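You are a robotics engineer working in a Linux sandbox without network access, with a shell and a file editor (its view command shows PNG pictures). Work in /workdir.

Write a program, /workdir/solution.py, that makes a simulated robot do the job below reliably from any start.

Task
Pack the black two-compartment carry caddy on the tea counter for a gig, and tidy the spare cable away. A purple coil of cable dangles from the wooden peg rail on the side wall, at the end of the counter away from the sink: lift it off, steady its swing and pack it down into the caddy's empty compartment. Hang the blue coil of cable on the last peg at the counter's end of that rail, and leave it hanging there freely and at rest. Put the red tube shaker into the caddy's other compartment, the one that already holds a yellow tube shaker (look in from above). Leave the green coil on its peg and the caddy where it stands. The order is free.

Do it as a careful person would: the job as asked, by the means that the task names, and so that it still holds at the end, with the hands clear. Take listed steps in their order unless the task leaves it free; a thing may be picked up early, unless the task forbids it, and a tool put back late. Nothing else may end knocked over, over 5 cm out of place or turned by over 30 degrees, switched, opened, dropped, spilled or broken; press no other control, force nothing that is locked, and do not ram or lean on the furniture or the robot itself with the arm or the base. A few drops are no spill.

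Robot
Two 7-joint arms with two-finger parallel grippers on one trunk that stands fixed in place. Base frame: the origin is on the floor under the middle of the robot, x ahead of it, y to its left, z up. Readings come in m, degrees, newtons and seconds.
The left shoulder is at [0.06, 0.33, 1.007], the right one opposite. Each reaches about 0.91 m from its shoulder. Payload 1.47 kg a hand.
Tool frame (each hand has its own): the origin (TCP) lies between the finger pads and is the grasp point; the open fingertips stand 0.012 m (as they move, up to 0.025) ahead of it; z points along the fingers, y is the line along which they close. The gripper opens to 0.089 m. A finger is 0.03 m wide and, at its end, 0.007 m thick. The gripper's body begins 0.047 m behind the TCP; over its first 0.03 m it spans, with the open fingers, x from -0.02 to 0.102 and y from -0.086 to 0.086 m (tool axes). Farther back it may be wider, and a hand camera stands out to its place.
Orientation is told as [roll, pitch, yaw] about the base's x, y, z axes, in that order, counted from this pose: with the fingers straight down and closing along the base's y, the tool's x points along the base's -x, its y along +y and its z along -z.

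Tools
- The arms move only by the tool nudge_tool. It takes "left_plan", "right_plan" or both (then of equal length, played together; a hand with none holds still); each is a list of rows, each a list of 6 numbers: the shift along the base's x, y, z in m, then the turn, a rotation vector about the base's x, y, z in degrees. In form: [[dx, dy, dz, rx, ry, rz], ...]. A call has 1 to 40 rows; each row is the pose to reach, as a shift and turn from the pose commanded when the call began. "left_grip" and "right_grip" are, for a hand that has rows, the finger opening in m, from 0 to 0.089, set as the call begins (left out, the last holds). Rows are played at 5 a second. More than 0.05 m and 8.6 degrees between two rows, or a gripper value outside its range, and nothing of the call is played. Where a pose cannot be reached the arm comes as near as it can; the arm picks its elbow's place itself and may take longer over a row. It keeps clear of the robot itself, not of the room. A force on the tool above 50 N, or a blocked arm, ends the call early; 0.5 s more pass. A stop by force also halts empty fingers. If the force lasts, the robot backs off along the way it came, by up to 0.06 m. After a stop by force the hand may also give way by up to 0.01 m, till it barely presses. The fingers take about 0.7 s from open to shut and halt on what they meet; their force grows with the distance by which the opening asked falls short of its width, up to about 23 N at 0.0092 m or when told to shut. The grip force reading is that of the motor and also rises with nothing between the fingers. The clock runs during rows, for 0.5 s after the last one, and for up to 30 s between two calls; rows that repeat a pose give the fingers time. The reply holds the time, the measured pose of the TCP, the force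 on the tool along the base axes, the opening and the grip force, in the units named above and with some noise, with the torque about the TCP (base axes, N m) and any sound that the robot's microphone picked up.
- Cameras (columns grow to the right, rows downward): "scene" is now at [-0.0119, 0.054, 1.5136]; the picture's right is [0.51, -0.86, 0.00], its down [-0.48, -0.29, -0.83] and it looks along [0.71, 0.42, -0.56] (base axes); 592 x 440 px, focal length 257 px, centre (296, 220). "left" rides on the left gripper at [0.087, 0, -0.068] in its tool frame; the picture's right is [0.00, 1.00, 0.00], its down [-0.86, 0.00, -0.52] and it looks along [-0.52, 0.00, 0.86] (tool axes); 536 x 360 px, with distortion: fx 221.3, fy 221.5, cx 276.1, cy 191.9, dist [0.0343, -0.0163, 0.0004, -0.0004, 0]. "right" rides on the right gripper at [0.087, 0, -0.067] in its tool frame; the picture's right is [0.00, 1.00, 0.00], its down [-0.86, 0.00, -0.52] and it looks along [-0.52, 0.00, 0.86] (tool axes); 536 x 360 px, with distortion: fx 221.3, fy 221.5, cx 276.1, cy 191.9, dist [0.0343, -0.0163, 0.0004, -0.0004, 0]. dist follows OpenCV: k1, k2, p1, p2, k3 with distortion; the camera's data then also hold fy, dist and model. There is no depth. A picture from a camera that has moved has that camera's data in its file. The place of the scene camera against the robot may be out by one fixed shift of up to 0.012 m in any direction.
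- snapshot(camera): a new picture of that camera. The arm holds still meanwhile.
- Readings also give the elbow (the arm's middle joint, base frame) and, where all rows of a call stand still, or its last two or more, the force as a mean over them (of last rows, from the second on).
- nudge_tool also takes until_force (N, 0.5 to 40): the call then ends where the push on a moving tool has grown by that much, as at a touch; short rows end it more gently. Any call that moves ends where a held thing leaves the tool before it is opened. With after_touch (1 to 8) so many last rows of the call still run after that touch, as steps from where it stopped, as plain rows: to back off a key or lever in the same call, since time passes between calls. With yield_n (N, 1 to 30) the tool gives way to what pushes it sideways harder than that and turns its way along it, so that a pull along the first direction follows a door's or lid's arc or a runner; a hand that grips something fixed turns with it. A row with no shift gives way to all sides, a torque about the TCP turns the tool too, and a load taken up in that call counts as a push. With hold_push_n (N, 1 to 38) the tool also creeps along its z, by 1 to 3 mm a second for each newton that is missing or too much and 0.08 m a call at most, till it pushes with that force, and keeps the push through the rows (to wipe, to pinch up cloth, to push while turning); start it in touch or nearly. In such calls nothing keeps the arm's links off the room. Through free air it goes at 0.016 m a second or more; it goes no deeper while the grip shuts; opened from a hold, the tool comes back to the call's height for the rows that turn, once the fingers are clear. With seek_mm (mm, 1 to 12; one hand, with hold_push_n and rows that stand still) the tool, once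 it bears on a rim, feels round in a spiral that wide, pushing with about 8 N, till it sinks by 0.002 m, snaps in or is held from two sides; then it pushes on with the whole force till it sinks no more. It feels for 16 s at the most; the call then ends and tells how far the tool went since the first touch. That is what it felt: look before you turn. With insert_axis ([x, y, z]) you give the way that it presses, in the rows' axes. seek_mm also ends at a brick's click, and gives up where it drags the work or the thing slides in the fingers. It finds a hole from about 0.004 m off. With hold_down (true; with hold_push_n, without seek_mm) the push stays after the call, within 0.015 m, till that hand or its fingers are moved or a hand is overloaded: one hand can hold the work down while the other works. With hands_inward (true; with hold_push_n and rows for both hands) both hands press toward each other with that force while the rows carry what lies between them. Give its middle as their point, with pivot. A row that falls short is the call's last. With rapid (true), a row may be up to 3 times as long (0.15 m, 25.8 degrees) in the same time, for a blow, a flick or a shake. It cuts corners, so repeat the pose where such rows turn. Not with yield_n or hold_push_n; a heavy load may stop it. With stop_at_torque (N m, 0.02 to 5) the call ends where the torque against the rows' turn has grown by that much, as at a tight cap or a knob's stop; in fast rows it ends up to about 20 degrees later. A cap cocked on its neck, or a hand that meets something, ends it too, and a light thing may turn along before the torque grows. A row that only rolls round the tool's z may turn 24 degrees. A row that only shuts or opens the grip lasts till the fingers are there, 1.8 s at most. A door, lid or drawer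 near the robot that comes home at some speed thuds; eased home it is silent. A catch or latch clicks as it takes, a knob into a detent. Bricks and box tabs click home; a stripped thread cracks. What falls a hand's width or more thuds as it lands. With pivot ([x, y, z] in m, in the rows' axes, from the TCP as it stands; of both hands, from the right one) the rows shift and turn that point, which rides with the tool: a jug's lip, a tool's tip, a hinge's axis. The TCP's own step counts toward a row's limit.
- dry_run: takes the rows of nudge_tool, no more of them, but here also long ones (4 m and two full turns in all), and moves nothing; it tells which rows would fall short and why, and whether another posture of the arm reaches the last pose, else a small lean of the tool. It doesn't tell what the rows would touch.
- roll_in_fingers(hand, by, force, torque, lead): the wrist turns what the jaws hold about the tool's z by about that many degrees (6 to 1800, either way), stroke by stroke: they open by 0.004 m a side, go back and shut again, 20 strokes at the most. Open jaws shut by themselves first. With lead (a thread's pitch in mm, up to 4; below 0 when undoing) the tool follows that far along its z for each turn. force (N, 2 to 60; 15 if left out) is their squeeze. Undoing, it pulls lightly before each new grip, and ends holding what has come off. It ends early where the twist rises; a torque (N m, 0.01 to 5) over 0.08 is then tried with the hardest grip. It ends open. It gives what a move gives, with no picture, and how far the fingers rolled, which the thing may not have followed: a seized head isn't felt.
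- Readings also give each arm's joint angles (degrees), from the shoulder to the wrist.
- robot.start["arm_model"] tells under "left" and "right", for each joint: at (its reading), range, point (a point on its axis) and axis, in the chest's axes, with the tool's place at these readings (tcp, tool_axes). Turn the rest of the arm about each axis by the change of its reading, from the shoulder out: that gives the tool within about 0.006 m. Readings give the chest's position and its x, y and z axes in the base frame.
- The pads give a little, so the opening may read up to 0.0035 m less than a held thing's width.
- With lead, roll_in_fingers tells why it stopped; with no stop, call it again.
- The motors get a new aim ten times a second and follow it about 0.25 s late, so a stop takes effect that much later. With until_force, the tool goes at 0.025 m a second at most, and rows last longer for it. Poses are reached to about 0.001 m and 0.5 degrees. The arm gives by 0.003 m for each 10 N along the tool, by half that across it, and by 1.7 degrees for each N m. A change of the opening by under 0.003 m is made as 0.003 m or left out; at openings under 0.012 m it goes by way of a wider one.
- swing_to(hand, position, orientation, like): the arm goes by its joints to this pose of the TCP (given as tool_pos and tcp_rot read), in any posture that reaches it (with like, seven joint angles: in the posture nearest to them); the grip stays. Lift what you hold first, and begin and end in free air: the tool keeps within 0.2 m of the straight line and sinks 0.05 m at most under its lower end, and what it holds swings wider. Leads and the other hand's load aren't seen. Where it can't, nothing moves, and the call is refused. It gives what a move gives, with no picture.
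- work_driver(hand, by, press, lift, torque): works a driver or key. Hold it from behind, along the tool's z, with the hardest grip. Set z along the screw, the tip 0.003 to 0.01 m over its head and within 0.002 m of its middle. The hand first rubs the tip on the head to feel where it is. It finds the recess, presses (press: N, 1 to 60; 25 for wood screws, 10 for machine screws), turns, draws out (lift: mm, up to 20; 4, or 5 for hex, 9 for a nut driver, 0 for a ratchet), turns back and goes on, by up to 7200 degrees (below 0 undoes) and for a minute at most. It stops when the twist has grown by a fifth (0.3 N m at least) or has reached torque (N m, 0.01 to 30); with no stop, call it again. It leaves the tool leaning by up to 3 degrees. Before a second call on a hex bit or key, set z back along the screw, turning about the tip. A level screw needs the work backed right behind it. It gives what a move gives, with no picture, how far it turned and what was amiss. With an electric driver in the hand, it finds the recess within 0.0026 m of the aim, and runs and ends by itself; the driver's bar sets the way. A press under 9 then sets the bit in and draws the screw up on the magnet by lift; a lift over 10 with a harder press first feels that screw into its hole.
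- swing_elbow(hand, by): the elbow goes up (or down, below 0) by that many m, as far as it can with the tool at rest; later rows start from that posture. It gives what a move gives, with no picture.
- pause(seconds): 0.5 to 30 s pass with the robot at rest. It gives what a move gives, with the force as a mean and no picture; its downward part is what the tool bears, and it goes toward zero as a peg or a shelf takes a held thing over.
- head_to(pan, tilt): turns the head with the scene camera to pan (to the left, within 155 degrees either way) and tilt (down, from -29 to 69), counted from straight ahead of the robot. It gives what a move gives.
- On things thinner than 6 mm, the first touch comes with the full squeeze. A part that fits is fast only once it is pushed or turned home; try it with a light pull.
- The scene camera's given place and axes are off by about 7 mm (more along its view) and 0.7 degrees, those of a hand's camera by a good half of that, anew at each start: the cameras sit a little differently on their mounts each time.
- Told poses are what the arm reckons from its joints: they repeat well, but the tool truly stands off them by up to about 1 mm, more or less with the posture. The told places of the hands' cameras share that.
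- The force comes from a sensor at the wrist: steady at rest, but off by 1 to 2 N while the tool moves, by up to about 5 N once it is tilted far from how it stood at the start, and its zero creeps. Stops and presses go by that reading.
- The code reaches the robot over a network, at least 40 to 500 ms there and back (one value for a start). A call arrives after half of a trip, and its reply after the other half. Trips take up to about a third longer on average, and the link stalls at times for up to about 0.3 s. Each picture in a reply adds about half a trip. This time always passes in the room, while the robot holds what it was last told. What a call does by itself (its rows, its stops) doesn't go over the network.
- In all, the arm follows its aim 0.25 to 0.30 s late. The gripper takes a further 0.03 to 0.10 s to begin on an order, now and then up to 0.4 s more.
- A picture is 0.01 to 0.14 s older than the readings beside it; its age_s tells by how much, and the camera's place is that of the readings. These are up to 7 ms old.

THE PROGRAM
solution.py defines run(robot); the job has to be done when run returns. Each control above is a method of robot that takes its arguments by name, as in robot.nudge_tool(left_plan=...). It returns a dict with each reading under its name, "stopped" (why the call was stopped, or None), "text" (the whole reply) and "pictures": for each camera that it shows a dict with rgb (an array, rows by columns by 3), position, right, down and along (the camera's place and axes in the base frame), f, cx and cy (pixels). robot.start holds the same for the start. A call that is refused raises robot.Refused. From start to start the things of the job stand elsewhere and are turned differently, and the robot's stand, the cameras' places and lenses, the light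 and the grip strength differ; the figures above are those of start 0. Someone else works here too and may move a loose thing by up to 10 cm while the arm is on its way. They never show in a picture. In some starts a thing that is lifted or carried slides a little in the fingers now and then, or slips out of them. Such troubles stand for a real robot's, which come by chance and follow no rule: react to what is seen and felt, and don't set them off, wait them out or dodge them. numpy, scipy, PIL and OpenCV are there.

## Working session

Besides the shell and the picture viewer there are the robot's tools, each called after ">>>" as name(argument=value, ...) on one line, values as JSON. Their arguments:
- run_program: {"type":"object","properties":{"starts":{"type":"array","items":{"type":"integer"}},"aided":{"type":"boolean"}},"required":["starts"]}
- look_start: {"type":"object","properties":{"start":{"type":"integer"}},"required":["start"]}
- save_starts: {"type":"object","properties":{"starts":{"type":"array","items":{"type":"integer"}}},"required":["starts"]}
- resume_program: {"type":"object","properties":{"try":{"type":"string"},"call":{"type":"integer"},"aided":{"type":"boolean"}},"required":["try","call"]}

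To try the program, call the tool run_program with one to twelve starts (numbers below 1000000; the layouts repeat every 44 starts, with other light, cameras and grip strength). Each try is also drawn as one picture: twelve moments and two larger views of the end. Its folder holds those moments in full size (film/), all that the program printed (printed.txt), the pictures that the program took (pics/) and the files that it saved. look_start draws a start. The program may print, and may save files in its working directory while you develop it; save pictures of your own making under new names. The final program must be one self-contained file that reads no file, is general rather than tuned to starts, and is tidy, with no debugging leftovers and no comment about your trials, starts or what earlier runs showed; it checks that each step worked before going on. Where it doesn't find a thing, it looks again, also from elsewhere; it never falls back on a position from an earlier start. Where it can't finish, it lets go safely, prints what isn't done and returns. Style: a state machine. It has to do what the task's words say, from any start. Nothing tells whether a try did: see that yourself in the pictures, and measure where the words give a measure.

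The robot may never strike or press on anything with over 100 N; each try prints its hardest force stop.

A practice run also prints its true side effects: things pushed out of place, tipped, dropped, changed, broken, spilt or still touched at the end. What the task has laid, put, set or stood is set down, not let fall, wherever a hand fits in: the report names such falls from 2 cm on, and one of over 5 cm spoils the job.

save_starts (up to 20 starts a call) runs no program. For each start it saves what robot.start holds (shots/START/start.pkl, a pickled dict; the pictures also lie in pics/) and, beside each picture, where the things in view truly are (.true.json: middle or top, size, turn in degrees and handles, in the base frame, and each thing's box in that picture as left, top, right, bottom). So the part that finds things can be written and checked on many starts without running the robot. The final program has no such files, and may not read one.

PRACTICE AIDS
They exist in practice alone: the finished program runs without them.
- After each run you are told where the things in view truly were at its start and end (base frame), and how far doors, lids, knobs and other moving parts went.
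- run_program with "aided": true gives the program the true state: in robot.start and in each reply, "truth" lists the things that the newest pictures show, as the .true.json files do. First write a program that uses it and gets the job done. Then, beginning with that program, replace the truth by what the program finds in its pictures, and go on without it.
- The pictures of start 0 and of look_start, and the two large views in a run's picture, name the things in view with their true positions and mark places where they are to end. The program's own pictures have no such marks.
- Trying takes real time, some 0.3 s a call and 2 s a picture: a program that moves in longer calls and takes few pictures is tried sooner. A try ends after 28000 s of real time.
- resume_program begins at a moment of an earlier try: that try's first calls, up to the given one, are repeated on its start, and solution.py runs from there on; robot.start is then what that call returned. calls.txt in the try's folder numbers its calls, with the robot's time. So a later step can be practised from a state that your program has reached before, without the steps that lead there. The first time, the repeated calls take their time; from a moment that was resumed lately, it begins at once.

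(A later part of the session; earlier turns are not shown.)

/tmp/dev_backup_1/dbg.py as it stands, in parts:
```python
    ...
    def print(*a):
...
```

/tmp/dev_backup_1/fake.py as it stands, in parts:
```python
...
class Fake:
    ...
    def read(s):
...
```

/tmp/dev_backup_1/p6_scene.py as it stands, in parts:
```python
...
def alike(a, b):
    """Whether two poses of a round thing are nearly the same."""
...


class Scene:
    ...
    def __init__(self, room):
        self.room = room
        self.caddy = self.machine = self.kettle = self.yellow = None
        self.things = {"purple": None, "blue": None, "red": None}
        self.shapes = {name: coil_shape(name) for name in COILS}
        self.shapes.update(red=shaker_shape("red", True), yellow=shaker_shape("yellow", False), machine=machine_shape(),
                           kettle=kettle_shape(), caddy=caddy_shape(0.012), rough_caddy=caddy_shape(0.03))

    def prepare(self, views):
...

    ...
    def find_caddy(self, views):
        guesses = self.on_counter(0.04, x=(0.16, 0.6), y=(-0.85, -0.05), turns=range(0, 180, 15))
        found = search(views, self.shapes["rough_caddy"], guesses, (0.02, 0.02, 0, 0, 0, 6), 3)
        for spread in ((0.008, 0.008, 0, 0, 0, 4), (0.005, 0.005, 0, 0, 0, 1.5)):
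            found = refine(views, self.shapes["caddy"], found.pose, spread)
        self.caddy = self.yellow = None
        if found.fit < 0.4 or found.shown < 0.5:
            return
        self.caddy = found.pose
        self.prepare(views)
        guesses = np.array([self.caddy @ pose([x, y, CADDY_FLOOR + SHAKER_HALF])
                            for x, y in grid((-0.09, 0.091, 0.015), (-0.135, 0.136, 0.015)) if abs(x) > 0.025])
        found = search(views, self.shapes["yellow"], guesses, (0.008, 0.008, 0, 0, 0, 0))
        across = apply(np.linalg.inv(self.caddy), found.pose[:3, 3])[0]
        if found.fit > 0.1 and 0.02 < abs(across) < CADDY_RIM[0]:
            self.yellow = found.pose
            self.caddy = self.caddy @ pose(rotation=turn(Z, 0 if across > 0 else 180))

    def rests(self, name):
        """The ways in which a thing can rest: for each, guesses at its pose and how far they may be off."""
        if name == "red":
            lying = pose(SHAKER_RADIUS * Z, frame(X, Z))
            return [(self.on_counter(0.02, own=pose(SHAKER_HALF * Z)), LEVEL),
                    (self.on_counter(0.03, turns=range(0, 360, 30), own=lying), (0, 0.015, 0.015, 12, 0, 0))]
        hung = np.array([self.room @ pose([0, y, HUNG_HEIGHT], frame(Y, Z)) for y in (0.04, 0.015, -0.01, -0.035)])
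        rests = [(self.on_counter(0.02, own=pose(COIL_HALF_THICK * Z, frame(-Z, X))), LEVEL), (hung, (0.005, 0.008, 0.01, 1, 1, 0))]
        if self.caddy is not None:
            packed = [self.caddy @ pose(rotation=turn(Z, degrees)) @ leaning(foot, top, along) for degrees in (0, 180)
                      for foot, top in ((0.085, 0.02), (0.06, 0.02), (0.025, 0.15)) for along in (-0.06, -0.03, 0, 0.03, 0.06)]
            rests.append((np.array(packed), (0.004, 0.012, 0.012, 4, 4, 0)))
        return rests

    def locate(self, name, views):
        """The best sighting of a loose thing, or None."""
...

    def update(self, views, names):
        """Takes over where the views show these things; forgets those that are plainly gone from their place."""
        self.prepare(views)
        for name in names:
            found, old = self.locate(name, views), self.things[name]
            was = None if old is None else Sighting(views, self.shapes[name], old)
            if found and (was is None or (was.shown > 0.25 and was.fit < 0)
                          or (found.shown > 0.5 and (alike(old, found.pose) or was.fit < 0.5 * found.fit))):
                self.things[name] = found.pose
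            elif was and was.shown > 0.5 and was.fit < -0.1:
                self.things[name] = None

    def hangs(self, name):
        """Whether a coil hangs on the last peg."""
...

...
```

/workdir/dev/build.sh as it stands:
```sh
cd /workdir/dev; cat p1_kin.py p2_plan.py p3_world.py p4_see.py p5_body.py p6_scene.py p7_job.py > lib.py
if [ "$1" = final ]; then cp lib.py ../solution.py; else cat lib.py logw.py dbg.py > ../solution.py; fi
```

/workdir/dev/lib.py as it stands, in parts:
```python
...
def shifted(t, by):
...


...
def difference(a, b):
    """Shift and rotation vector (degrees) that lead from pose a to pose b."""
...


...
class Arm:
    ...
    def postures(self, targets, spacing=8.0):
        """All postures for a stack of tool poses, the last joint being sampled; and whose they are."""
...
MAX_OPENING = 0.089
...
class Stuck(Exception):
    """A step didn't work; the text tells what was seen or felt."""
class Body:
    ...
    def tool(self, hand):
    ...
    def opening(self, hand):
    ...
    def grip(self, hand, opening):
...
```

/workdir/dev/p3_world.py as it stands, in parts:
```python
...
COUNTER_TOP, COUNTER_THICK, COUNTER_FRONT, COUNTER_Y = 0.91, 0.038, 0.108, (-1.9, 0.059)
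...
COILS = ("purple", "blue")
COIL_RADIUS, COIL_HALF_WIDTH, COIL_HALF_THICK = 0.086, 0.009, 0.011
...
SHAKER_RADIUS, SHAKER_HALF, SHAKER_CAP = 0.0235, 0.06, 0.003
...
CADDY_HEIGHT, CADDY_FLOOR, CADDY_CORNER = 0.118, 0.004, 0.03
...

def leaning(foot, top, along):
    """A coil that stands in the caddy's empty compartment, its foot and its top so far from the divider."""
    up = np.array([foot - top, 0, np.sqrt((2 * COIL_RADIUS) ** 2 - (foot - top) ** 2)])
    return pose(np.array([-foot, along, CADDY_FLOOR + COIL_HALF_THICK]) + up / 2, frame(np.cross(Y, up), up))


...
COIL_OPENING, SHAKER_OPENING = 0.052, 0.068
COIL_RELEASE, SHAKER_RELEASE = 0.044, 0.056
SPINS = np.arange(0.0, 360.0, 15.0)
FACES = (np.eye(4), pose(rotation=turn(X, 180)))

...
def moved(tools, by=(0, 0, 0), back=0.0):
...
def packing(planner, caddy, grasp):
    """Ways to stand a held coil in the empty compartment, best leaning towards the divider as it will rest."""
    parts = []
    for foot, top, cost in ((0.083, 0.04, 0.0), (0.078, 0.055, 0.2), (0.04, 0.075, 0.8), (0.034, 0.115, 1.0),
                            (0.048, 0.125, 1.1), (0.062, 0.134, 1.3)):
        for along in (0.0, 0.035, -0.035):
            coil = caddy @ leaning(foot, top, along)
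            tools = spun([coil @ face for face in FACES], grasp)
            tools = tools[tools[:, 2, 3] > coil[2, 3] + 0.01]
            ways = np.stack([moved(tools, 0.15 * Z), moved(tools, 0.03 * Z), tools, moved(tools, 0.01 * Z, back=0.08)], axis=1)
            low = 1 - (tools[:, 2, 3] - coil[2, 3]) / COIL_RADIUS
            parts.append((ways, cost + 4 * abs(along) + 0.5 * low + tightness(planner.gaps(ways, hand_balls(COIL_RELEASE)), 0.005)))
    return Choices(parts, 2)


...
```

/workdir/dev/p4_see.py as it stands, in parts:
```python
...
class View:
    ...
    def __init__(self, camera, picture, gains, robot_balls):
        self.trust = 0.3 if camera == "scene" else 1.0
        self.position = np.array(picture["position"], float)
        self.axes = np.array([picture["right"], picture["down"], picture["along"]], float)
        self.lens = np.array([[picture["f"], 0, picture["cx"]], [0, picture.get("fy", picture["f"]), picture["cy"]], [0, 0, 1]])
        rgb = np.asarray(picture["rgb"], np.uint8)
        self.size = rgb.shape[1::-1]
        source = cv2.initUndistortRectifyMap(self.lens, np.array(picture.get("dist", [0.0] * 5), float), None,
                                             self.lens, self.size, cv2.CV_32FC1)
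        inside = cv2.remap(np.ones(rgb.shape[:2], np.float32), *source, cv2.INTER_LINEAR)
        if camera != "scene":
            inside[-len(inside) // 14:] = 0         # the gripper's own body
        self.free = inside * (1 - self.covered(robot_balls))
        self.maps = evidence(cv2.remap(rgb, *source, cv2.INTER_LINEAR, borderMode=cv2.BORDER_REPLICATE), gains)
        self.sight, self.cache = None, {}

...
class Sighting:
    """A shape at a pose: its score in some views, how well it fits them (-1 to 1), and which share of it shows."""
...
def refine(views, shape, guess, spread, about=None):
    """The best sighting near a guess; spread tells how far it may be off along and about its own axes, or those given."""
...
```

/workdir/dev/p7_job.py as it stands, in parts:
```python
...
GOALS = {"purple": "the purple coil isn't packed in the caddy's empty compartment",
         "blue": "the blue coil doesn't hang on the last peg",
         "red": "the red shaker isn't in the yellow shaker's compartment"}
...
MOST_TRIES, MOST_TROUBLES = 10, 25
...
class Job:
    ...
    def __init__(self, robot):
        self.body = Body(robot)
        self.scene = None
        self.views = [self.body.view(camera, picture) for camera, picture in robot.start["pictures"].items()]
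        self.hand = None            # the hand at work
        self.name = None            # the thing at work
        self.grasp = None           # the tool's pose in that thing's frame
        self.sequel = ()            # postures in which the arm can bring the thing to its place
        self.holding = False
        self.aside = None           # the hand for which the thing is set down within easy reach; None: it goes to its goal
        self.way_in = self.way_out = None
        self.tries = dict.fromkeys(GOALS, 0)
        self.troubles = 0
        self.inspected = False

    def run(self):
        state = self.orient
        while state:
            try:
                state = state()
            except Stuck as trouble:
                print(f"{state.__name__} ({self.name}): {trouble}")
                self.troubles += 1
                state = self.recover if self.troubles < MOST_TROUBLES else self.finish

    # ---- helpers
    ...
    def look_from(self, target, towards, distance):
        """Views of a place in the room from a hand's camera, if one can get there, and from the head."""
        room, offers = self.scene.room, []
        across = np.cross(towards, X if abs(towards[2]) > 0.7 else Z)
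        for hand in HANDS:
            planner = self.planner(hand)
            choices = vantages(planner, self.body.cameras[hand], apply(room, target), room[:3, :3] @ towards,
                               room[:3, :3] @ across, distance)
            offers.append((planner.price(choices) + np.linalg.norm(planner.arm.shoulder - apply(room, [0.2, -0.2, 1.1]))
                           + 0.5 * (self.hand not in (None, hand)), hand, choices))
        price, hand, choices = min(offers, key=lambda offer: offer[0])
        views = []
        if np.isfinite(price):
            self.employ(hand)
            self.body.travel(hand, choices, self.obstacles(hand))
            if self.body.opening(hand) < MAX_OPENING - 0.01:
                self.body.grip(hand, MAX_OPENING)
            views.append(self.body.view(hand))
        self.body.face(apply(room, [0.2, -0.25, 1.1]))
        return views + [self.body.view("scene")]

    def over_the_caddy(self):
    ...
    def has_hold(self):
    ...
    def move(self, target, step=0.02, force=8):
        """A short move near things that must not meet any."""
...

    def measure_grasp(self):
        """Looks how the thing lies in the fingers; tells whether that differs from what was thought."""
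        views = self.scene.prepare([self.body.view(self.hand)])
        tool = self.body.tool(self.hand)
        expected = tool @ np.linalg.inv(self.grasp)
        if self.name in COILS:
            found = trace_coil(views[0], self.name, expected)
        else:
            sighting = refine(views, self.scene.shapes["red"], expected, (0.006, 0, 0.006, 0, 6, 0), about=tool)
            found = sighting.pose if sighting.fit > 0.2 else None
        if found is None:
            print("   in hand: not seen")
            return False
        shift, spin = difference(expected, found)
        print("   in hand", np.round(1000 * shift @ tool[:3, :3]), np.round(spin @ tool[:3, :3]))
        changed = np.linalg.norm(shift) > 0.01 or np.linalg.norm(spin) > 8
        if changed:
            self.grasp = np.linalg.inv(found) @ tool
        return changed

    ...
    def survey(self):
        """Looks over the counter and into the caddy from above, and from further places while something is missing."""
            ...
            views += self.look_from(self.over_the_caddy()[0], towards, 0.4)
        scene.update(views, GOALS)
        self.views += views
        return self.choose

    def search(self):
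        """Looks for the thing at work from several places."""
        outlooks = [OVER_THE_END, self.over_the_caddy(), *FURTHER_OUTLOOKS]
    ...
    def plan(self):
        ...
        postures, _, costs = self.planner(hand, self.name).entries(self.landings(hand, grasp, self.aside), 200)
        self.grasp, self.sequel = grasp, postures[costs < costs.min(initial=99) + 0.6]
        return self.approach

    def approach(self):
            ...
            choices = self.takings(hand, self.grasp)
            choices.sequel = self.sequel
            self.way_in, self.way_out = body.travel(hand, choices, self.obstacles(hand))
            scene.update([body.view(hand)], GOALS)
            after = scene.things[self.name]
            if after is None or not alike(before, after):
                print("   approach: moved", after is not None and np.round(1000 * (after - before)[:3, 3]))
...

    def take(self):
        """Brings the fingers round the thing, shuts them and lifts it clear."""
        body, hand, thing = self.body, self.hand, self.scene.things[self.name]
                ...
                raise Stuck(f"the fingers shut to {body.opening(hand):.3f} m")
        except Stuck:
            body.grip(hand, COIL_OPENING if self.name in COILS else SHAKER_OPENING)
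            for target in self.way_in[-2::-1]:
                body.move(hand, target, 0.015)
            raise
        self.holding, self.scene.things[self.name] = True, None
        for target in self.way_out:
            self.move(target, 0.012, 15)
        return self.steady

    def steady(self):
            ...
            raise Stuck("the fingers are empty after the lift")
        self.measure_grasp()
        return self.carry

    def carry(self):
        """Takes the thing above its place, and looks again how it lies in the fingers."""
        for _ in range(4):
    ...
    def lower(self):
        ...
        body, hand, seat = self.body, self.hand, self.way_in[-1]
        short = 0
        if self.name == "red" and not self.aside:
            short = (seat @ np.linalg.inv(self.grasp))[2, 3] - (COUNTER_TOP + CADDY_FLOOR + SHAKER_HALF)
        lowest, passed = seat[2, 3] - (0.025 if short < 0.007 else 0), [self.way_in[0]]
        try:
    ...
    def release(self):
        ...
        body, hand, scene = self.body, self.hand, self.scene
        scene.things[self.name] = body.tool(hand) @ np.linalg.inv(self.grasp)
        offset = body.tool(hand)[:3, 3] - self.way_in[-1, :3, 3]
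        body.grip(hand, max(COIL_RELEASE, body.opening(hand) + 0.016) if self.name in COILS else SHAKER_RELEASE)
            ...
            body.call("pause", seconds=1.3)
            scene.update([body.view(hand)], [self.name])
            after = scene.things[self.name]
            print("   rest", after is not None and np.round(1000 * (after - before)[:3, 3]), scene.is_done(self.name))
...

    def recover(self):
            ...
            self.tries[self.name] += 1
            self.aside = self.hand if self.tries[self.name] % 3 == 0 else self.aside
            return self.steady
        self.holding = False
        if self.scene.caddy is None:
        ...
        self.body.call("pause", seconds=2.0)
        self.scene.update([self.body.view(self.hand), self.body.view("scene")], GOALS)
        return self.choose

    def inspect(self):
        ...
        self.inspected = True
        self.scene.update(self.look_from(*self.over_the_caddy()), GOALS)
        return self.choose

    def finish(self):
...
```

```bash
cd /workdir/dev; cp -r /workdir/dev /tmp/dev_backup_2; python - <<'EOF'
import re
def sub(f,a,b):
    s=open(f).read(); assert s.count(a)==1,(f,a,s.count(a)); open(f,'w').write(s.replace(a,b))

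# ---- packing
sub('p3_world.py','''    """Ways to stand a held coil in the empty compartment, best leaning towards the divider as it will rest."""
    parts = []
    for foot, top, cost in ((0.083, 0.04, 0.0), (0.078, 0.055, 0.2), (0.04, 0.075, 0.8), (0.034, 0.115, 1.0),
                            (0.048, 0.125, 1.1), (0.062, 0.134, 1.3)):
        for along in (0.0, 0.035, -0.035):
            coil = caddy @ leaning(foot, top, along)
''','''    """Ways to stand a held coil in the empty compartment, best leaning towards the divider as it will rest.

    The place a little above the floor is for where the hand doesn't fit in any deeper.
    """
    parts = []
    for foot, top, short, cost in ((0.083, 0.04, 0, 0), (0.078, 0.055, 0, 0.2), (0.04, 0.075, 0, 0.8), (0.034, 0.115, 0, 1),
                                   (0.05, 0.133, 0, 1.2), (0.06, 0.142, 0.012, 1.8)):
        for along in (0, 0.025, -0.025, 0.048, -0.048) if top > 0.13 else (0, 0.035, -0.035):
            coil = caddy @ shifted(leaning(foot, top, along), short * Z)
''')
sub('p3_world.py','''def leaning(foot, top, along):''','''def underside(name, place):
    """How high the lowest point of a thing is."""
    upright = abs(place[2, 2])
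    tilted = np.sqrt(max(1 - upright ** 2, 0))
    return place[2, 3] - (COIL_RADIUS * tilted + COIL_HALF_THICK if name in COILS else SHAKER_HALF * upright + SHAKER_RADIUS * tilted)


def leaning(foot, top, along):''')
sub('p3_world.py','''COIL_RELEASE, SHAKER_RELEASE = 0.044, 0.056
''','''COIL_RELEASE, SHAKER_RELEASE = 0.044, 0.056
COIL_SEATED = 0.0238        # the widest pinch in which the strands lie flat between the pads
''')

# ---- scene
sub('p6_scene.py','''        self.caddy = self.machine = self.kettle = self.yellow = None
''','''        self.caddy = self.machine = self.kettle = self.yellow = None
        self.caddy_by_head = None   # where the head's camera, with its own error, sees the caddy
''')
sub('p6_scene.py','''    def rests(self, name):''','''    def follow_caddy(self, view):
        """Moves the caddy along if the head's view shows it elsewhere than the last one did."""
        before = self.caddy_by_head
        if self.yellow is None:
            return
        found = refine(self.prepare([view]), self.shapes["rough_caddy"], self.caddy if before is None else before, (0.05, 0.05, 0, 0, 0, 8))
        if found.fit < 0.45 or found.shown < 0.7:
            return
        if before is not None:
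            shift, spin = difference(before, found.pose)
            print("   caddy", np.round(1000 * shift), np.round(spin[2]), round(found.fit, 2), round(found.shown, 2))
            if np.linalg.norm(shift) < 0.02 and np.linalg.norm(spin) < 6:
                return
            self.caddy, self.yellow = (found.pose @ np.linalg.inv(before) @ place for place in (self.caddy, self.yellow))
        self.caddy_by_head = found.pose

    def rests(self, name):''')
sub('p6_scene.py','''        self.caddy = self.yellow = None
        if found.fit < 0.4''','''        self.caddy = self.yellow = self.caddy_by_head = None
        if found.fit < 0.4''')
sub('p6_scene.py','''    def update(self, views, names):
        """Takes over where the views show these things; forgets those that are plainly gone from their place."""
        self.prepare(views)
        for name in names:
            found, old = self.locate(name, views), self.things[name]
            was = None if old is None else Sighting(views, self.shapes[name], old)
            if found and (was is None or (was.shown > 0.25 and was.fit < 0)
                          or (found.shown > 0.5 and (alike(old, found.pose) or was.fit < 0.5 * found.fit))):
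''','''    def update(self, views, names, focus=None):
        """Takes over where the views show these things; forgets those that are plainly gone from their place.

        A small difference counts only for the thing that the views are aimed at.
        """
        self.prepare(views)
        for name in names:
            found, old = self.locate(name, views), self.things[name]
            was = None if old is None else Sighting(views, self.shapes[name], old)
            if found and (was is None or (was.shown > 0.25 and was.fit < 0)
                          or (found.shown > 0.5 and (name == focus if alike(old, found.pose) else was.fit < 0.5 * found.fit))):
''')

# ---- job
f='p7_job.py'
sub(f,'''        self.holding = False
        self.aside = None ''','''        self.spurned = None         # where the fingers had a poor hold on it
        self.holding = False
        self.aside = None ''')
sub(f,'''                state = self.recover if self.troubles < MOST_TROUBLES else self.finish
''','''                state = self.recover if self.troubles < MOST_TROUBLES else self.give_up
''')
sub(f,'''        scene.update(views, GOALS)
        self.views += views
''','''        scene.update(views, GOALS)
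        for view in views:
            if view.camera == "scene":
                scene.follow_caddy(view)
        self.views += views
''')
sub('p4_see.py','''        self.trust = 0.3 if camera == "scene" else 1.0
''','''        self.camera, self.trust = camera, 0.3 if camera == "scene" else 1.0
''')
sub(f,'''        views = []
        for outlook in outlooks:
''','''        views = []
        self.tries[self.name] += 1
        for outlook in outlooks:
''')
sub(f,'''        self.grasp, self.sequel = grasp, postures[costs < costs.min(initial=99) + 0.6]
''','''        self.grasp, self.sequel, self.spurned = grasp, postures[costs < costs.min(initial=99) + 0.6], None
''')
sub(f,'''            choices.sequel = self.sequel
''','''            choices.sequel = self.sequel
            if self.spurned is not None:
                choices.costs += 5 * (np.linalg.norm(choices.ways[:, choices.work, :3, 3] - self.spurned, axis=1) < 0.012)
''')
sub(f,'''            scene.update([body.view(hand)], GOALS)
            after = scene.things[self.name]
            if after is None or not alike''','''            scene.update([body.view(hand)], GOALS, self.name)
            after = scene.things[self.name]
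            if after is None or not alike''')
sub(f,'''        except Stuck:
            body.grip(hand, COIL_OPENING if self.name in COILS else SHAKER_OPENING)
            for target in self.way_in[-2::-1]:
                body.move(hand, target, 0.015)
            raise
        self.holding, self.scene''','''        except Stuck:
            self.back_out()
            raise
        if self.name in COILS and not self.scene.hangs(self.name) and self.spurned is None and body.opening(hand) > COIL_SEATED:
            self.spurned = self.way_in[-1, :3, 3]
            self.back_out()
            return self.approach
        self.holding, self.scene''')
sub(f,'''    def measure_grasp(self):''','''    def back_out(self):
        """Opens the fingers and leaves the thing by the way they came."""
        self.body.grip(self.hand, COIL_OPENING if self.name in COILS else SHAKER_OPENING)
        for target in self.way_in[-2::-1]:
            self.body.move(self.hand, target, 0.015)

    def measure_grasp(self):''')
sub(f,'''        """Brings the fingers round the thing, shuts them and lifts it clear."""''','''        """Brings the fingers round the thing, shuts them and lifts it clear; a poor pinch is tried anew further along."""''')
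sub(f,'''(0.006, 0, 0.006, 0, 6, 0), about=tool)''','''(0.009, 0, 0.009, 0, 7, 0), about=tool)''')
sub(f,'''        self.measure_grasp()
        return self.carry
''','''        self.measure_grasp()
        if self.name != "blue":
            self.scene.follow_caddy(self.body.view("scene"))
        return self.carry
''')
sub(f,'''        short = 0
        if self.name == "red" and not self.aside:
            short = (seat @ np.linalg.inv(self.grasp))[2, 3] - (COUNTER_TOP + CADDY_FLOOR + SHAKER_HALF)
''','''        short = 0
        if self.name != "blue" and not self.aside:
            short = underside(self.name, seat @ np.linalg.inv(self.grasp)) - COUNTER_TOP - CADDY_FLOOR
''')
sub(f,'''        scene.things[self.name] = body.tool(hand) @ np.linalg.inv(self.grasp)
        offset''','''        place = scene.things[self.name] = body.tool(hand) @ np.linalg.inv(self.grasp)
        if self.name != "blue" and not self.aside:
            scene.things[self.name] = shifted(place, (COUNTER_TOP + CADDY_FLOOR - underside(self.name, place)) * Z)
        offset''')
sub(f,'''            scene.update([body.view(hand)], [self.name])
''','''            scene.update([body.view(hand)], [self.name], self.name)
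''')
sub(f,'''            self.aside = self.hand if self.tries[self.name] % 3 == 0 else self.aside
            return self.steady
''','''            self.setbacks += 1
            if self.setbacks % 2 == 0:
                self.aside = None if self.aside else self.hand
            return self.steady if self.setbacks < 8 else self.give_up
''')
sub(f,'''        self.troubles = 0
''','''        self.setbacks = 0           # troubles since the thing at work was taken
        self.troubles = 0
''')
sub(f,'''        self.holding, self.scene.things[self.name] = True, None
''','''        self.holding, self.setbacks, self.scene.things[self.name] = True, 0, None
''')
sub(f,'''self.body.view("scene")], GOALS)
        return self.choose
''','''self.body.view("scene")], GOALS, self.name)
        return self.choose
''')
sub(f,'''        self.scene.update(self.look_from(*self.over_the_caddy()), GOALS)
        return self.choose
''','''        views = self.look_from(*self.over_the_caddy())
        self.scene.follow_caddy(views[-1])
        self.scene.update(views, GOALS)
        return self.choose

    def give_up(self):
        """Sets a held thing straight down where something bears it, lets go, and lifts the hand away."""
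        body, hand = self.body, self.hand
        try:
            if self.holding and self.has_hold():
                here = body.tool(hand)
                if not body.move(hand, shifted(here, (COUNTER_TOP - here[2, 3]) * Z), 0.01, until_force=4):
                    raise Stuck("nothing bears the thing, so it stays in the hand")
                body.grip(hand, min(body.opening(hand) + 0.02, MAX_OPENING))
            if hand:
                body.move(hand, moved(body.tool(hand)[None], 0.02 * Z, back=0.08)[0], until_force=10)
        except Stuck as trouble:
            print(f"letting go: {trouble}")
        return self.finish
''')
EOF
sh build.sh; python f4.py purple 5 0 1 17 31
```

```text
5 plan purple left 3.32 | aside None tilt 45 d 0.068 s 0.086 | 12s
0 plan purple left 0.76 | aside None tilt 30 d 0.068 s 0.086 | 7s
1 plan purple right 0.76 | aside None tilt 30 d 0.068 s 0.086 | 16s
17 plan purple left 0.8 | aside None tilt 30 d 0.068 s 0.086 | 5s
31 plan purple right 0.82 | aside None tilt 45 d 0.068 s 0.086 | 17s
```

>>> run_program(starts=[4,93,100,116,84,14,15,16,18,19,21,22], aided=true)

```text
start 4: the program ran to its end; ended at 695 s after 228 calls; force stops 0; side effects: none; picture: runs/016_start4/film.png
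truly, at the start (base frame, m): coiled cable middle [0.648, 0.054, 1.297], turned -45.0 degrees; caddy top [0.435, -0.421, 0.914], turned 45.0 degrees; coiled cable middle [0.726, -0.186, 0.921], turned 111.0 degrees; right cable peg top [0.619, 0.025, 1.374], turned -45.0 degrees; tube shaker middle [0.942, -0.255, 0.97], turned -25.0 degrees; coiled cable middle [0.323, 0.379, 1.297], turned -45.0 degrees; carry caddy middle [0.477, -0.463, 1.015], turned 45.0 degrees; tube shaker middle [0.441, -0.617, 0.974], turned -45.0 degrees; coffee machine pod lever middle [0.704, -0.521, 1.145], turned to -0.0 degrees (shut 0.0, open 95.0)
truly, at the end (base frame, m): coiled cable middle [0.426, -0.448, 1.0], turned 175.0 degrees; caddy top [0.436, -0.421, 0.914], turned 45.0 degrees; coiled cable middle [0.634, 0.04, 1.302], turned 137.0 degrees; right cable peg top [0.619, 0.025, 1.374], turned -45.0 degrees; tube shaker middle [0.537, -0.479, 0.974], turned -88.0 degrees; caddy top [0.518, -0.504, 0.914], turned 45.0 degrees; coiled cable middle [0.323, 0.379, 1.297], turned -45.0 degrees; carry caddy middle [0.477, -0.463, 1.015], turned 45.0 degrees; coffee machine pod lever middle [0.704, -0.521, 1.145], turned to -0.0 degrees (shut 0.0, open 95.0); tube shaker middle [0.442, -0.617, 0.974], turned -45.0 degrees
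truly, parts that move: coffee machine pod lever turns from 0 (shut) to 95 (open) degrees: -0 at the start, -0 to -0 on the way, -0 at the end; coffee machine brew button slides from 0 (shut) to 2 (open) mm: -0 at the start, -0 to -0 on the way, -0 at the end; top tea counter drawer slides from 0 (shut) to 475 (open) mm: 0 at the start, 0 to 0 on the way, 0 at the end; kettle switch turns from 0 (shut) to 14 (open) degrees: -0 at the start, -0 to -0 on the way, -0 at the end; kettle lid turns from 0 (shut) to 82 (open) degrees: -0 at the start, -0 to -0 on the way, -0 at the end; second tea counter drawer slides from 0 (shut) to 475 (open) mm: 0 at the start, 0 to 0 on the way, 0 at the end
carry (blue): the right arm doesn't take the postures that were planned | carry (blue): the right arm doesn't take the postures that were planned | carry (blue): the right arm doesn't take the postures that were planned | ..6.. | done

start 93: the program ran to its end; ended at 149 s after 52 calls; force stops 0; side effects: hung coil purple is still touched; picture: runs/016_start93/film.png
truly, at the start (base frame, m): coiled cable middle [0.42, 0.496, 1.297], turned 0.0 degrees; coiled cable middle [0.62, 0.265, 0.921], turned 180.0 degrees; tube shaker middle [0.859, 0.248, 0.97], turned 147.0 degrees; tube shaker middle [0.57, 0.063, 0.974], turned 176.0 degrees
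truly, at the end (base frame, m): coiled cable middle [0.413, 0.35, 0.953], turned 2.0 degrees; coiled cable middle [0.62, 0.265, 0.921], turned 180.0 degrees; right cable peg top [0.42, 0.455, 1.374], turned 0.0 degrees; tube shaker middle [0.859, 0.248, 0.97], turned 147.0 degrees; tube shaker middle [0.57, 0.063, 0.974], turned 176.0 degrees
truly, parts that move: coffee machine pod lever turns from 0 (shut) to 95 (open) degrees: -0 at the start, -0 to -0 on the way, -0 at the end; kettle switch turns from 0 (shut) to 14 (open) degrees: -0 at the start, -0 to -0 on the way, -0 at the end
carry (purple): the left arm can't work there | carry (purple): the left arm can't work there | carry (purple): the left arm can't work there | ..10.. | not done: the purple coil isn't packed in the caddy's empty compartment; the blue coil doesn't hang on the las

start 100: the program ran to its end; ended at 355 s after 102 calls; force stops 0; side effects: none; picture: runs/016_start100/film.png
truly, at the start (base frame, m): coiled cable middle [0.42, 0.496, 1.297], turned 0.0 degrees; coiled cable middle [0.666, 0.373, 0.921], turned -166.0 degrees; tube shaker middle [0.83, 0.001, 0.97], turned 94.0 degrees
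truly, at the end (base frame, m): coiled cable middle [0.598, -0.009, 1.005], turned -64.0 degrees; caddy top [0.575, -0.014, 0.914], turned 90.0 degrees; coiled cable middle [0.418, 0.478, 1.3], turned -179.0 degrees; right cable peg top [0.42, 0.455, 1.374], turned 0.0 degrees; tube shaker middle [0.83, 0.001, 0.97], turned 94.0 degrees; caddy top [0.692, -0.014, 0.914], turned 90.0 degrees; carry caddy middle [0.633, -0.014, 1.015], turned 90.0 degrees; coffee machine pod lever middle [0.835, 0.106, 1.145], turned to -0.0 degrees (shut 0.0, open 95.0); tube shaker middle [0.717, -0.148, 0.974], turned 0.0 degrees
truly, parts that move: coffee machine pod lever turns from 0 (shut) to 95 (open) degrees: -0 at the start, -0 to -0 on the way, -0 at the end; kettle switch turns from 0 (shut) to 14 (open) degrees: -0 at the start, -0 to -0 on the way, -0 at the end; kettle lid turns from 0 (shut) to 82 (open) degrees: -0 at the start, -0 to -0 on the way, -0 at the end; top tea counter drawer slides from 0 (shut) to 475 (open) mm: 0 at the start, 0 to 0 on the way, 0 at the end; second tea counter drawer slides from 0 (shut) to 475 (open) mm: 0 at the start, 0 to 0 on the way, 0 at the end; tap spout turns from 0 (shut) to 60 (open) degrees: 0 at the start, 0 to 0 on the way, 0 at the end
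no arm reaches the red thing with a grasp that is of use | approach (red): the right arm can't work there | no arm reaches the red thing with a grasp that is of use | not done: the red shaker isn't in the yellow shaker's compartment

start 116: the program ran to its end; ended at 393 s after 138 calls; force stops 0; side effects: none; picture: runs/016_start116/film.png
truly, at the start (base frame, m): coiled cable middle [0.648, 0.054, 1.297], turned -45.0 degrees; caddy top [0.364, -0.449, 0.914], turned 45.0 degrees; coiled cable middle [0.612, -0.253, 0.921], turned -53.0 degrees; right cable peg top [0.619, 0.025, 1.374], turned -45.0 degrees; tube shaker middle [0.702, -0.452, 0.97], turned -50.0 degrees; coiled cable middle [0.323, 0.379, 1.297], turned -45.0 degrees; carry caddy middle [0.405, -0.49, 1.015], turned 45.0 degrees; coffee machine pod lever middle [0.633, -0.549, 1.145], turned to -0.0 degrees (shut 0.0, open 95.0); tube shaker middle [0.37, -0.645, 0.974], turned -45.0 degrees
truly, at the end (base frame, m): coiled cable middle [0.366, -0.451, 0.997], turned 178.0 degrees; caddy top [0.364, -0.449, 0.914], turned 45.0 degrees; coiled cable middle [0.632, 0.041, 1.301], turned -41.0 degrees; right cable peg top [0.619, 0.025, 1.374], turned -45.0 degrees; tube shaker middle [0.445, -0.521, 0.974], turned 166.0 degrees; coiled cable middle [0.323, 0.379, 1.297], turned -45.0 degrees; carry caddy middle [0.405, -0.491, 1.015], turned 45.0 degrees; coffee machine pod lever middle [0.633, -0.549, 1.145], turned to -0.0 degrees (shut 0.0, open 95.0); tube shaker middle [0.37, -0.645, 0.974], turned -45.0 degrees
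truly, parts that move: coffee machine pod lever turns from 0 (shut) to 95 (open) degrees: -0 at the start, -0 to -0 on the way, -0 at the end; kettle switch turns from 0 (shut) to 14 (open) degrees: -0 at the start, -0 to -0 on the way, -0 at the end; kettle lid turns from 0 (shut) to 82 (open) degrees: -0 at the start, -0 to -0 on the way, -0 at the end; coffee machine brew button slides from 0 (shut) to 2 (open) mm: -0 at the start, -0 to -0 on the way, -0 at the end; top tea counter drawer slides from 0 (shut) to 475 (open) mm: 0 at the start, 0 to 0 on the way, 0 at the end; second tea counter drawer slides from 0 (shut) to 475 (open) mm: 0 at the start, 0 to 0 on the way, 0 at the end
done

start 84: the program ran to its end; ended at 417 s after 141 calls; force stops 0; side effects: none; picture: runs/016_start84/film.png
truly, at the start (base frame, m): coiled cable middle [0.47, 0.496, 1.297], turned 0.0 degrees; coiled cable middle [0.678, 0.409, 0.921], turned 130.0 degrees; tube shaker middle [0.891, 0.265, 0.97], turned 132.0 degrees
truly, at the end (base frame, m): coiled cable middle [0.672, 0.016, 0.998], turned 90.0 degrees; caddy top [0.662, 0.01, 0.914], turned 90.0 degrees; coiled cable middle [0.47, 0.476, 1.302], turned 171.0 degrees; right cable peg top [0.47, 0.455, 1.374], turned 0.0 degrees; tube shaker middle [0.806, 0.137, 0.974], turned 91.0 degrees; carry caddy middle [0.721, 0.01, 1.015], turned 90.0 degrees; tube shaker middle [0.805, -0.124, 0.974], turned 0.0 degrees
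truly, parts that move: coffee machine pod lever turns from 0 (shut) to 95 (open) degrees: -0 at the start, -0 to -0 on the way, -0 at the end; kettle switch turns from 0 (shut) to 14 (open) degrees: -0 at the start, -0 to -0 on the way, -0 at the end; kettle lid turns from 0 (shut) to 82 (open) degrees: -0 at the start, -0 to -0 on the way, -0 at the end; coffee machine brew button slides from 0 (shut) to 2 (open) mm: -0 at the start, -0 to -0 on the way, -0 at the end; top tea counter drawer slides from 0 (shut) to 475 (open) mm: 0 at the start, 0 to 0 on the way, 0 at the end; second tea counter drawer slides from 0 (shut) to 475 (open) mm: 0 at the start, 0 to 0 on the way, 0 at the end
no arm reaches the purple thing with a grasp that is of use | done

start 14: the program ran to its end; ended at 644 s after 201 calls; force stops 0; side effects: none; picture: runs/016_start14/film.png
truly, at the start (base frame, m): coiled cable middle [0.42, 0.496, 1.297], turned 0.0 degrees; coiled cable middle [0.63, 0.365, 0.921], turned 180.0 degrees; tube shaker middle [0.828, 0.285, 0.97], turned -164.0 degrees; coiled cable middle [-0.04, 0.496, 1.297], turned 0.0 degrees
truly, at the end (base frame, m): coiled cable middle [0.588, 0.054, 1.0], turned -41.0 degrees; caddy top [0.575, 0.055, 0.914], turned 90.0 degrees; coiled cable middle [0.421, 0.478, 1.302], turned 0.0 degrees; right cable peg top [0.42, 0.455, 1.374], turned 0.0 degrees; tube shaker middle [0.627, 0.328, 0.97], turned -140.0 degrees; caddy top [0.692, 0.055, 0.914], turned 90.0 degrees; coffee machine pod lever middle [0.835, 0.175, 1.145], turned to -0.0 degrees (shut 0.0, open 95.0); carry caddy middle [0.633, 0.055, 1.015], turned 90.0 degrees; tube shaker middle [0.718, -0.079, 0.974], turned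 0.0 degrees
truly, parts that move: coffee machine pod lever turns from 0 (shut) to 95 (open) degrees: -0 at the start, -0 to -0 on the way, -0 at the end; kettle switch turns from 0 (shut) to 14 (open) degrees: -0 at the start, -0 to -0 on the way, -0 at the end; kettle lid turns from 0 (shut) to 82 (open) degrees: -0 at the start, -0 to -0 on the way, -0 at the end; top tea counter drawer slides from 0 (shut) to 475 (open) mm: 0 at the start, 0 to 0 on the way, 0 at the end; second tea counter drawer slides from 0 (shut) to 475 (open) mm: 0 at the start, 0 to 0 on the way, 0 at the end
carry (red): the left arm can't work there | carry (red): the left arm can't work there | carry (red): the left arm can't work there | ..7.. | not done: the red shaker isn't in the yellow shaker's compartment

start 15: the program ran to its end; ended at 314 s after 109 calls; force stops 0; side effects: none; picture: runs/016_start15/film.png
truly, at the start (base frame, m): coiled cable middle [0.37, 0.496, 1.297], turned 0.0 degrees; coiled cable middle [0.563, 0.37, 0.921], turned -87.0 degrees; right cable peg top [0.37, 0.455, 1.374], turned 0.0 degrees; tube shaker middle [0.72, 0.275, 0.97], turned 148.0 degrees
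truly, at the end (base frame, m): coiled cable middle [0.545, -0.038, 1.007], turned -109.0 degrees; caddy top [0.525, -0.04, 0.914], turned 90.0 degrees; coiled cable middle [0.371, 0.477, 1.302], turned 0.0 degrees; right cable peg top [0.37, 0.455, 1.374], turned 0.0 degrees; tube shaker middle [0.652, 0.062, 0.974], turned 110.0 degrees; caddy top [0.642, -0.04, 0.914], turned 90.0 degrees; carry caddy middle [0.583, -0.04, 1.015], turned 90.0 degrees; tube shaker middle [0.668, -0.174, 0.974], turned 0.0 degrees
truly, parts that move: coffee machine pod lever turns from 0 (shut) to 95 (open) degrees: -0 at the start, -0 to -0 on the way, -0 at the end; kettle switch turns from 0 (shut) to 14 (open) degrees: -0 at the start, -0 to -0 on the way, -0 at the end; kettle lid turns from 0 (shut) to 82 (open) degrees: -0 at the start, -0 to -0 on the way, -0 at the end; coffee machine brew button slides from 0 (shut) to 2 (open) mm: -0 at the start, -0 to -0 on the way, -0 at the end; top tea counter drawer slides from 0 (shut) to 475 (open) mm: 0 at the start, 0 to 0 on the way, 0 at the end; second tea counter drawer slides from 0 (shut) to 475 (open) mm: 0 at the start, 0 to 0 on the way, 0 at the end
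done

start 16: the program ran to its end; ended at 373 s after 120 calls; force stops 0; side effects: shaker on the floor; picture: runs/016_start16/film.png
truly, at the start (base frame, m): coiled cable middle [0.648, 0.054, 1.297], turned -45.0 degrees; caddy top [0.425, -0.388, 0.914], turned 45.0 degrees; coiled cable middle [0.685, -0.187, 0.921], turned -147.0 degrees; right cable peg top [0.619, 0.025, 1.374], turned -45.0 degrees; tube shaker middle [0.793, -0.324, 0.97], turned -123.0 degrees; coiled cable middle [0.323, 0.379, 1.297], turned -45.0 degrees; carry caddy middle [0.466, -0.429, 1.015], turned 45.0 degrees; tube shaker middle [0.431, -0.584, 0.974], turned -45.0 degrees; coffee machine pod lever middle [0.694, -0.488, 1.145], turned to -0.0 degrees (shut 0.0, open 95.0)
truly, at the end (base frame, m): coiled cable middle [0.451, -0.388, 1.001], turned -179.0 degrees; caddy top [0.425, -0.388, 0.914], turned 45.0 degrees; coiled cable middle [0.637, 0.042, 1.302], turned 140.0 degrees; right cable peg top [0.619, 0.025, 1.374], turned -45.0 degrees; tube shaker middle [0.396, -0.022, 0.024], turned -143.0 degrees; coiled cable middle [0.323, 0.379, 1.297], turned -45.0 degrees; carry caddy middle [0.467, -0.429, 1.015], turned 45.0 degrees; coffee machine pod lever middle [0.694, -0.488, 1.145], turned to -0.0 degrees (shut 0.0, open 95.0); tube shaker middle [0.431, -0.584, 0.974], turned -45.0 degrees
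truly, parts that move: coffee machine pod lever turns from 0 (shut) to 95 (open) degrees: -0 at the start, -0 to -0 on the way, -0 at the end; kettle switch turns from 0 (shut) to 14 (open) degrees: -0 at the start, -0 to -0 on the way, -0 at the end; kettle lid turns from 0 (shut) to 82 (open) degrees: -0 at the start, -0 to -0 on the way, -0 at the end; top tea counter drawer slides from 0 (shut) to 475 (open) mm: 0 at the start, 0 to 0 on the way, 0 at the end; second tea counter drawer slides from 0 (shut) to 475 (open) mm: 0 at the start, 0 to 0 on the way, 0 at the end; coffee machine brew button slides from 0 (shut) to 2 (open) mm: -0 at the start, -0 to -0 on the way, -0 at the end
carry (red): stopped in row 24 (right hand): the held thing left the tool; the commanded pose is now the measu | the red thing wasn't found | not done: the red shaker isn't in the yellow shaker's compartment

start 18: the program ran to its end; ended at 314 s after 104 calls; force stops 0; side effects: none; picture: runs/016_start18/film.png
truly, at the start (base frame, m): coiled cable middle [0.648, 0.054, 1.297], turned -45.0 degrees; caddy top [0.436, -0.422, 0.914], turned 45.0 degrees; coiled cable middle [0.742, -0.196, 0.921], turned -41.0 degrees; right cable peg top [0.619, 0.025, 1.374], turned -45.0 degrees; tube shaker middle [0.844, -0.33, 0.97], turned -19.0 degrees; coiled cable middle [0.323, 0.379, 1.297], turned -45.0 degrees; carry caddy middle [0.477, -0.463, 1.015], turned 45.0 degrees; tube shaker middle [0.442, -0.618, 0.974], turned -45.0 degrees; coffee machine pod lever middle [0.705, -0.522, 1.145], turned to -0.0 degrees (shut 0.0, open 95.0)
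truly, at the end (base frame, m): coiled cable middle [0.451, -0.423, 0.999], turned 170.0 degrees; caddy top [0.436, -0.422, 0.914], turned 45.0 degrees; coiled cable middle [0.638, 0.045, 1.302], turned -48.0 degrees; right cable peg top [0.619, 0.025, 1.374], turned -45.0 degrees; tube shaker middle [0.519, -0.507, 0.974], turned 86.0 degrees; coiled cable middle [0.323, 0.379, 1.297], turned -45.0 degrees; carry caddy middle [0.478, -0.463, 1.015], turned 45.0 degrees; coffee machine pod lever middle [0.705, -0.522, 1.145], turned to -0.0 degrees (shut 0.0, open 95.0); tube shaker middle [0.442, -0.618, 0.974], turned -45.0 degrees
truly, parts that move: coffee machine pod lever turns from 0 (shut) to 95 (open) degrees: -0 at the start, -0 to -0 on the way, -0 at the end; coffee machine brew button slides from 0 (shut) to 2 (open) mm: -0 at the start, -0 to -0 on the way, -0 at the end; top tea counter drawer slides from 0 (shut) to 475 (open) mm: 0 at the start, 0 to 0 on the way, 0 at the end; kettle switch turns from 0 (shut) to 14 (open) degrees: -0 at the start, -0 to -0 on the way, -0 at the end; kettle lid turns from 0 (shut) to 82 (open) degrees: -0 at the start, -0 to -0 on the way, -0 at the end; second tea counter drawer slides from 0 (shut) to 475 (open) mm: 0 at the start, 0 to 0 on the way, 0 at the end
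done

start 19: the program ran to its end; ended at 349 s after 106 calls; force stops 0; side effects: none; picture: runs/016_start19/film.png
truly, at the start (base frame, m): coiled cable middle [0.719, 0.054, 1.297], turned -45.0 degrees; coiled cable middle [0.706, -0.258, 0.921], turned 142.0 degrees; right cable peg top [0.689, 0.025, 1.374], turned -45.0 degrees; tube shaker middle [0.84, -0.362, 0.97], turned -34.0 degrees; coiled cable middle [0.393, 0.379, 1.297], turned -45.0 degrees; carry caddy middle [0.463, -0.503, 1.015], turned 45.0 degrees; tube shaker middle [0.428, -0.657, 0.974], turned -45.0 degrees; coffee machine pod lever middle [0.691, -0.561, 1.145], turned to -0.0 degrees (shut 0.0, open 95.0)
truly, at the end (base frame, m): coiled cable middle [0.439, -0.461, 0.999], turned 94.0 degrees; caddy top [0.422, -0.462, 0.914], turned 45.0 degrees; coiled cable middle [0.715, 0.05, 1.298], turned 136.0 degrees; right cable peg top [0.689, 0.025, 1.374], turned -45.0 degrees; tube shaker middle [0.506, -0.549, 0.974], turned 84.0 degrees; coiled cable middle [0.393, 0.379, 1.297], turned -45.0 degrees; carry caddy middle [0.464, -0.503, 1.015], turned 45.0 degrees; coffee machine pod lever middle [0.691, -0.561, 1.145], turned to -0.0 degrees (shut 0.0, open 95.0); tube shaker middle [0.428, -0.657, 0.974], turned -45.0 degrees
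truly, parts that move: coffee machine pod lever turns from 0 (shut) to 95 (open) degrees: -0 at the start, -0 to -0 on the way, -0 at the end; kettle lid turns from 0 (shut) to 82 (open) degrees: -0 at the start, -0 to -0 on the way, -0 at the end; kettle switch turns from 0 (shut) to 14 (open) degrees: -0 at the start, -0 to -0 on the way, -0 at the end; coffee machine brew button slides from 0 (shut) to 2 (open) mm: -0 at the start, -0 to -0 on the way, -0 at the end; top tea counter drawer slides from 0 (shut) to 475 (open) mm: 0 at the start, 0 to 0 on the way, 0 at the end; second tea counter drawer slides from 0 (shut) to 475 (open) mm: 0 at the start, 0 to 0 on the way, 0 at the end
done

start 21: the program ran to its end; ended at 421 s after 133 calls; force stops 0; side effects: none; picture: runs/016_start21/film.png
truly, at the start (base frame, m): coiled cable middle [0.42, 0.546, 1.297], turned 0.0 degrees; coiled cable middle [0.652, 0.394, 0.921], turned -173.0 degrees; right cable peg top [0.42, 0.505, 1.374], turned 0.0 degrees; tube shaker middle [0.852, 0.499, 0.97], turned -5.0 degrees
truly, at the end (base frame, m): coiled cable middle [0.635, 0.062, 1.0], turned -114.0 degrees; caddy top [0.625, 0.06, 0.914], turned 90.0 degrees; coiled cable middle [0.42, 0.53, 1.301], turned 178.0 degrees; right cable peg top [0.42, 0.505, 1.374], turned 0.0 degrees; tube shaker middle [0.759, 0.186, 0.974], turned 2.0 degrees; caddy top [0.742, 0.06, 0.914], turned 90.0 degrees; carry caddy middle [0.684, 0.06, 1.015], turned 90.0 degrees; tube shaker middle [0.768, -0.074, 0.974], turned 0.0 degrees
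truly, parts that move: coffee machine pod lever turns from 0 (shut) to 95 (open) degrees: -0 at the start, -0 to -0 on the way, -0 at the end; kettle switch turns from 0 (shut) to 14 (open) degrees: -0 at the start, -0 to -0 on the way, -0 at the end; top tea counter drawer slides from 0 (shut) to 475 (open) mm: 0 at the start, 0 to 0 on the way, 0 at the end; kettle lid turns from 0 (shut) to 82 (open) degrees: -0 at the start, -0 to -0 on the way, -0 at the end; second tea counter drawer slides from 0 (shut) to 475 (open) mm: 0 at the start, 0 to 0 on the way, 0 at the end; coffee machine brew button slides from 0 (shut) to 2 (open) mm: -0 at the start, -0 to -0 on the way, -0 at the end
no arm reaches the red thing with a grasp that is of use | done

start 22: the program ran to its end; ended at 496 s after 173 calls; force stops 0; side effects: none; picture: runs/016_start22/film.png
truly, at the start (base frame, m): coiled cable middle [0.683, 0.019, 1.297], turned -45.0 degrees; coiled cable middle [0.755, -0.211, 0.921], turned 93.0 degrees; right cable peg top [0.654, -0.011, 1.374], turned -45.0 degrees; tube shaker middle [0.943, -0.351, 0.97], turned -137.0 degrees; coiled cable middle [0.358, 0.344, 1.297], turned -45.0 degrees; carry caddy middle [0.523, -0.509, 1.015], turned 45.0 degrees; tube shaker middle [0.487, -0.663, 0.974], turned -45.0 degrees
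truly, at the end (base frame, m): coiled cable middle [0.499, -0.48, 1.002], turned -180.0 degrees; caddy top [0.482, -0.467, 0.914], turned 45.0 degrees; coiled cable middle [0.681, 0.013, 1.299], turned 131.0 degrees; right cable peg top [0.654, -0.011, 1.374], turned -45.0 degrees; tube shaker middle [0.555, -0.529, 0.974], turned 3.0 degrees; carry caddy middle [0.523, -0.509, 1.015], turned 45.0 degrees; coffee machine pod lever middle [0.75, -0.567, 1.145], turned to -0.0 degrees (shut 0.0, open 95.0); tube shaker middle [0.488, -0.663, 0.974], turned -45.0 degrees
truly, parts that move: coffee machine pod lever turns from 0 (shut) to 95 (open) degrees: -0 at the start, -0 to -0 on the way, -0 at the end; coffee machine brew button slides from 0 (shut) to 2 (open) mm: -0 at the start, -0 to -0 on the way, -0 at the end; top tea counter drawer slides from 0 (shut) to 475 (open) mm: 0 at the start, 0 to 0 on the way, 0 at the end; kettle switch turns from 0 (shut) to 14 (open) degrees: -0 at the start, -0 to -0 on the way, -0 at the end; kettle lid turns from 0 (shut) to 82 (open) degrees: -0 at the start, -0 to -0 on the way, -0 at the end; second tea counter drawer slides from 0 (shut) to 475 (open) mm: 0 at the start, 0 to 0 on the way, 0 at the end
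no arm reaches the red thing with a grasp that is of use | the red thing wasn't found | not done: the red shaker isn't in the yellow shaker's compartment
```

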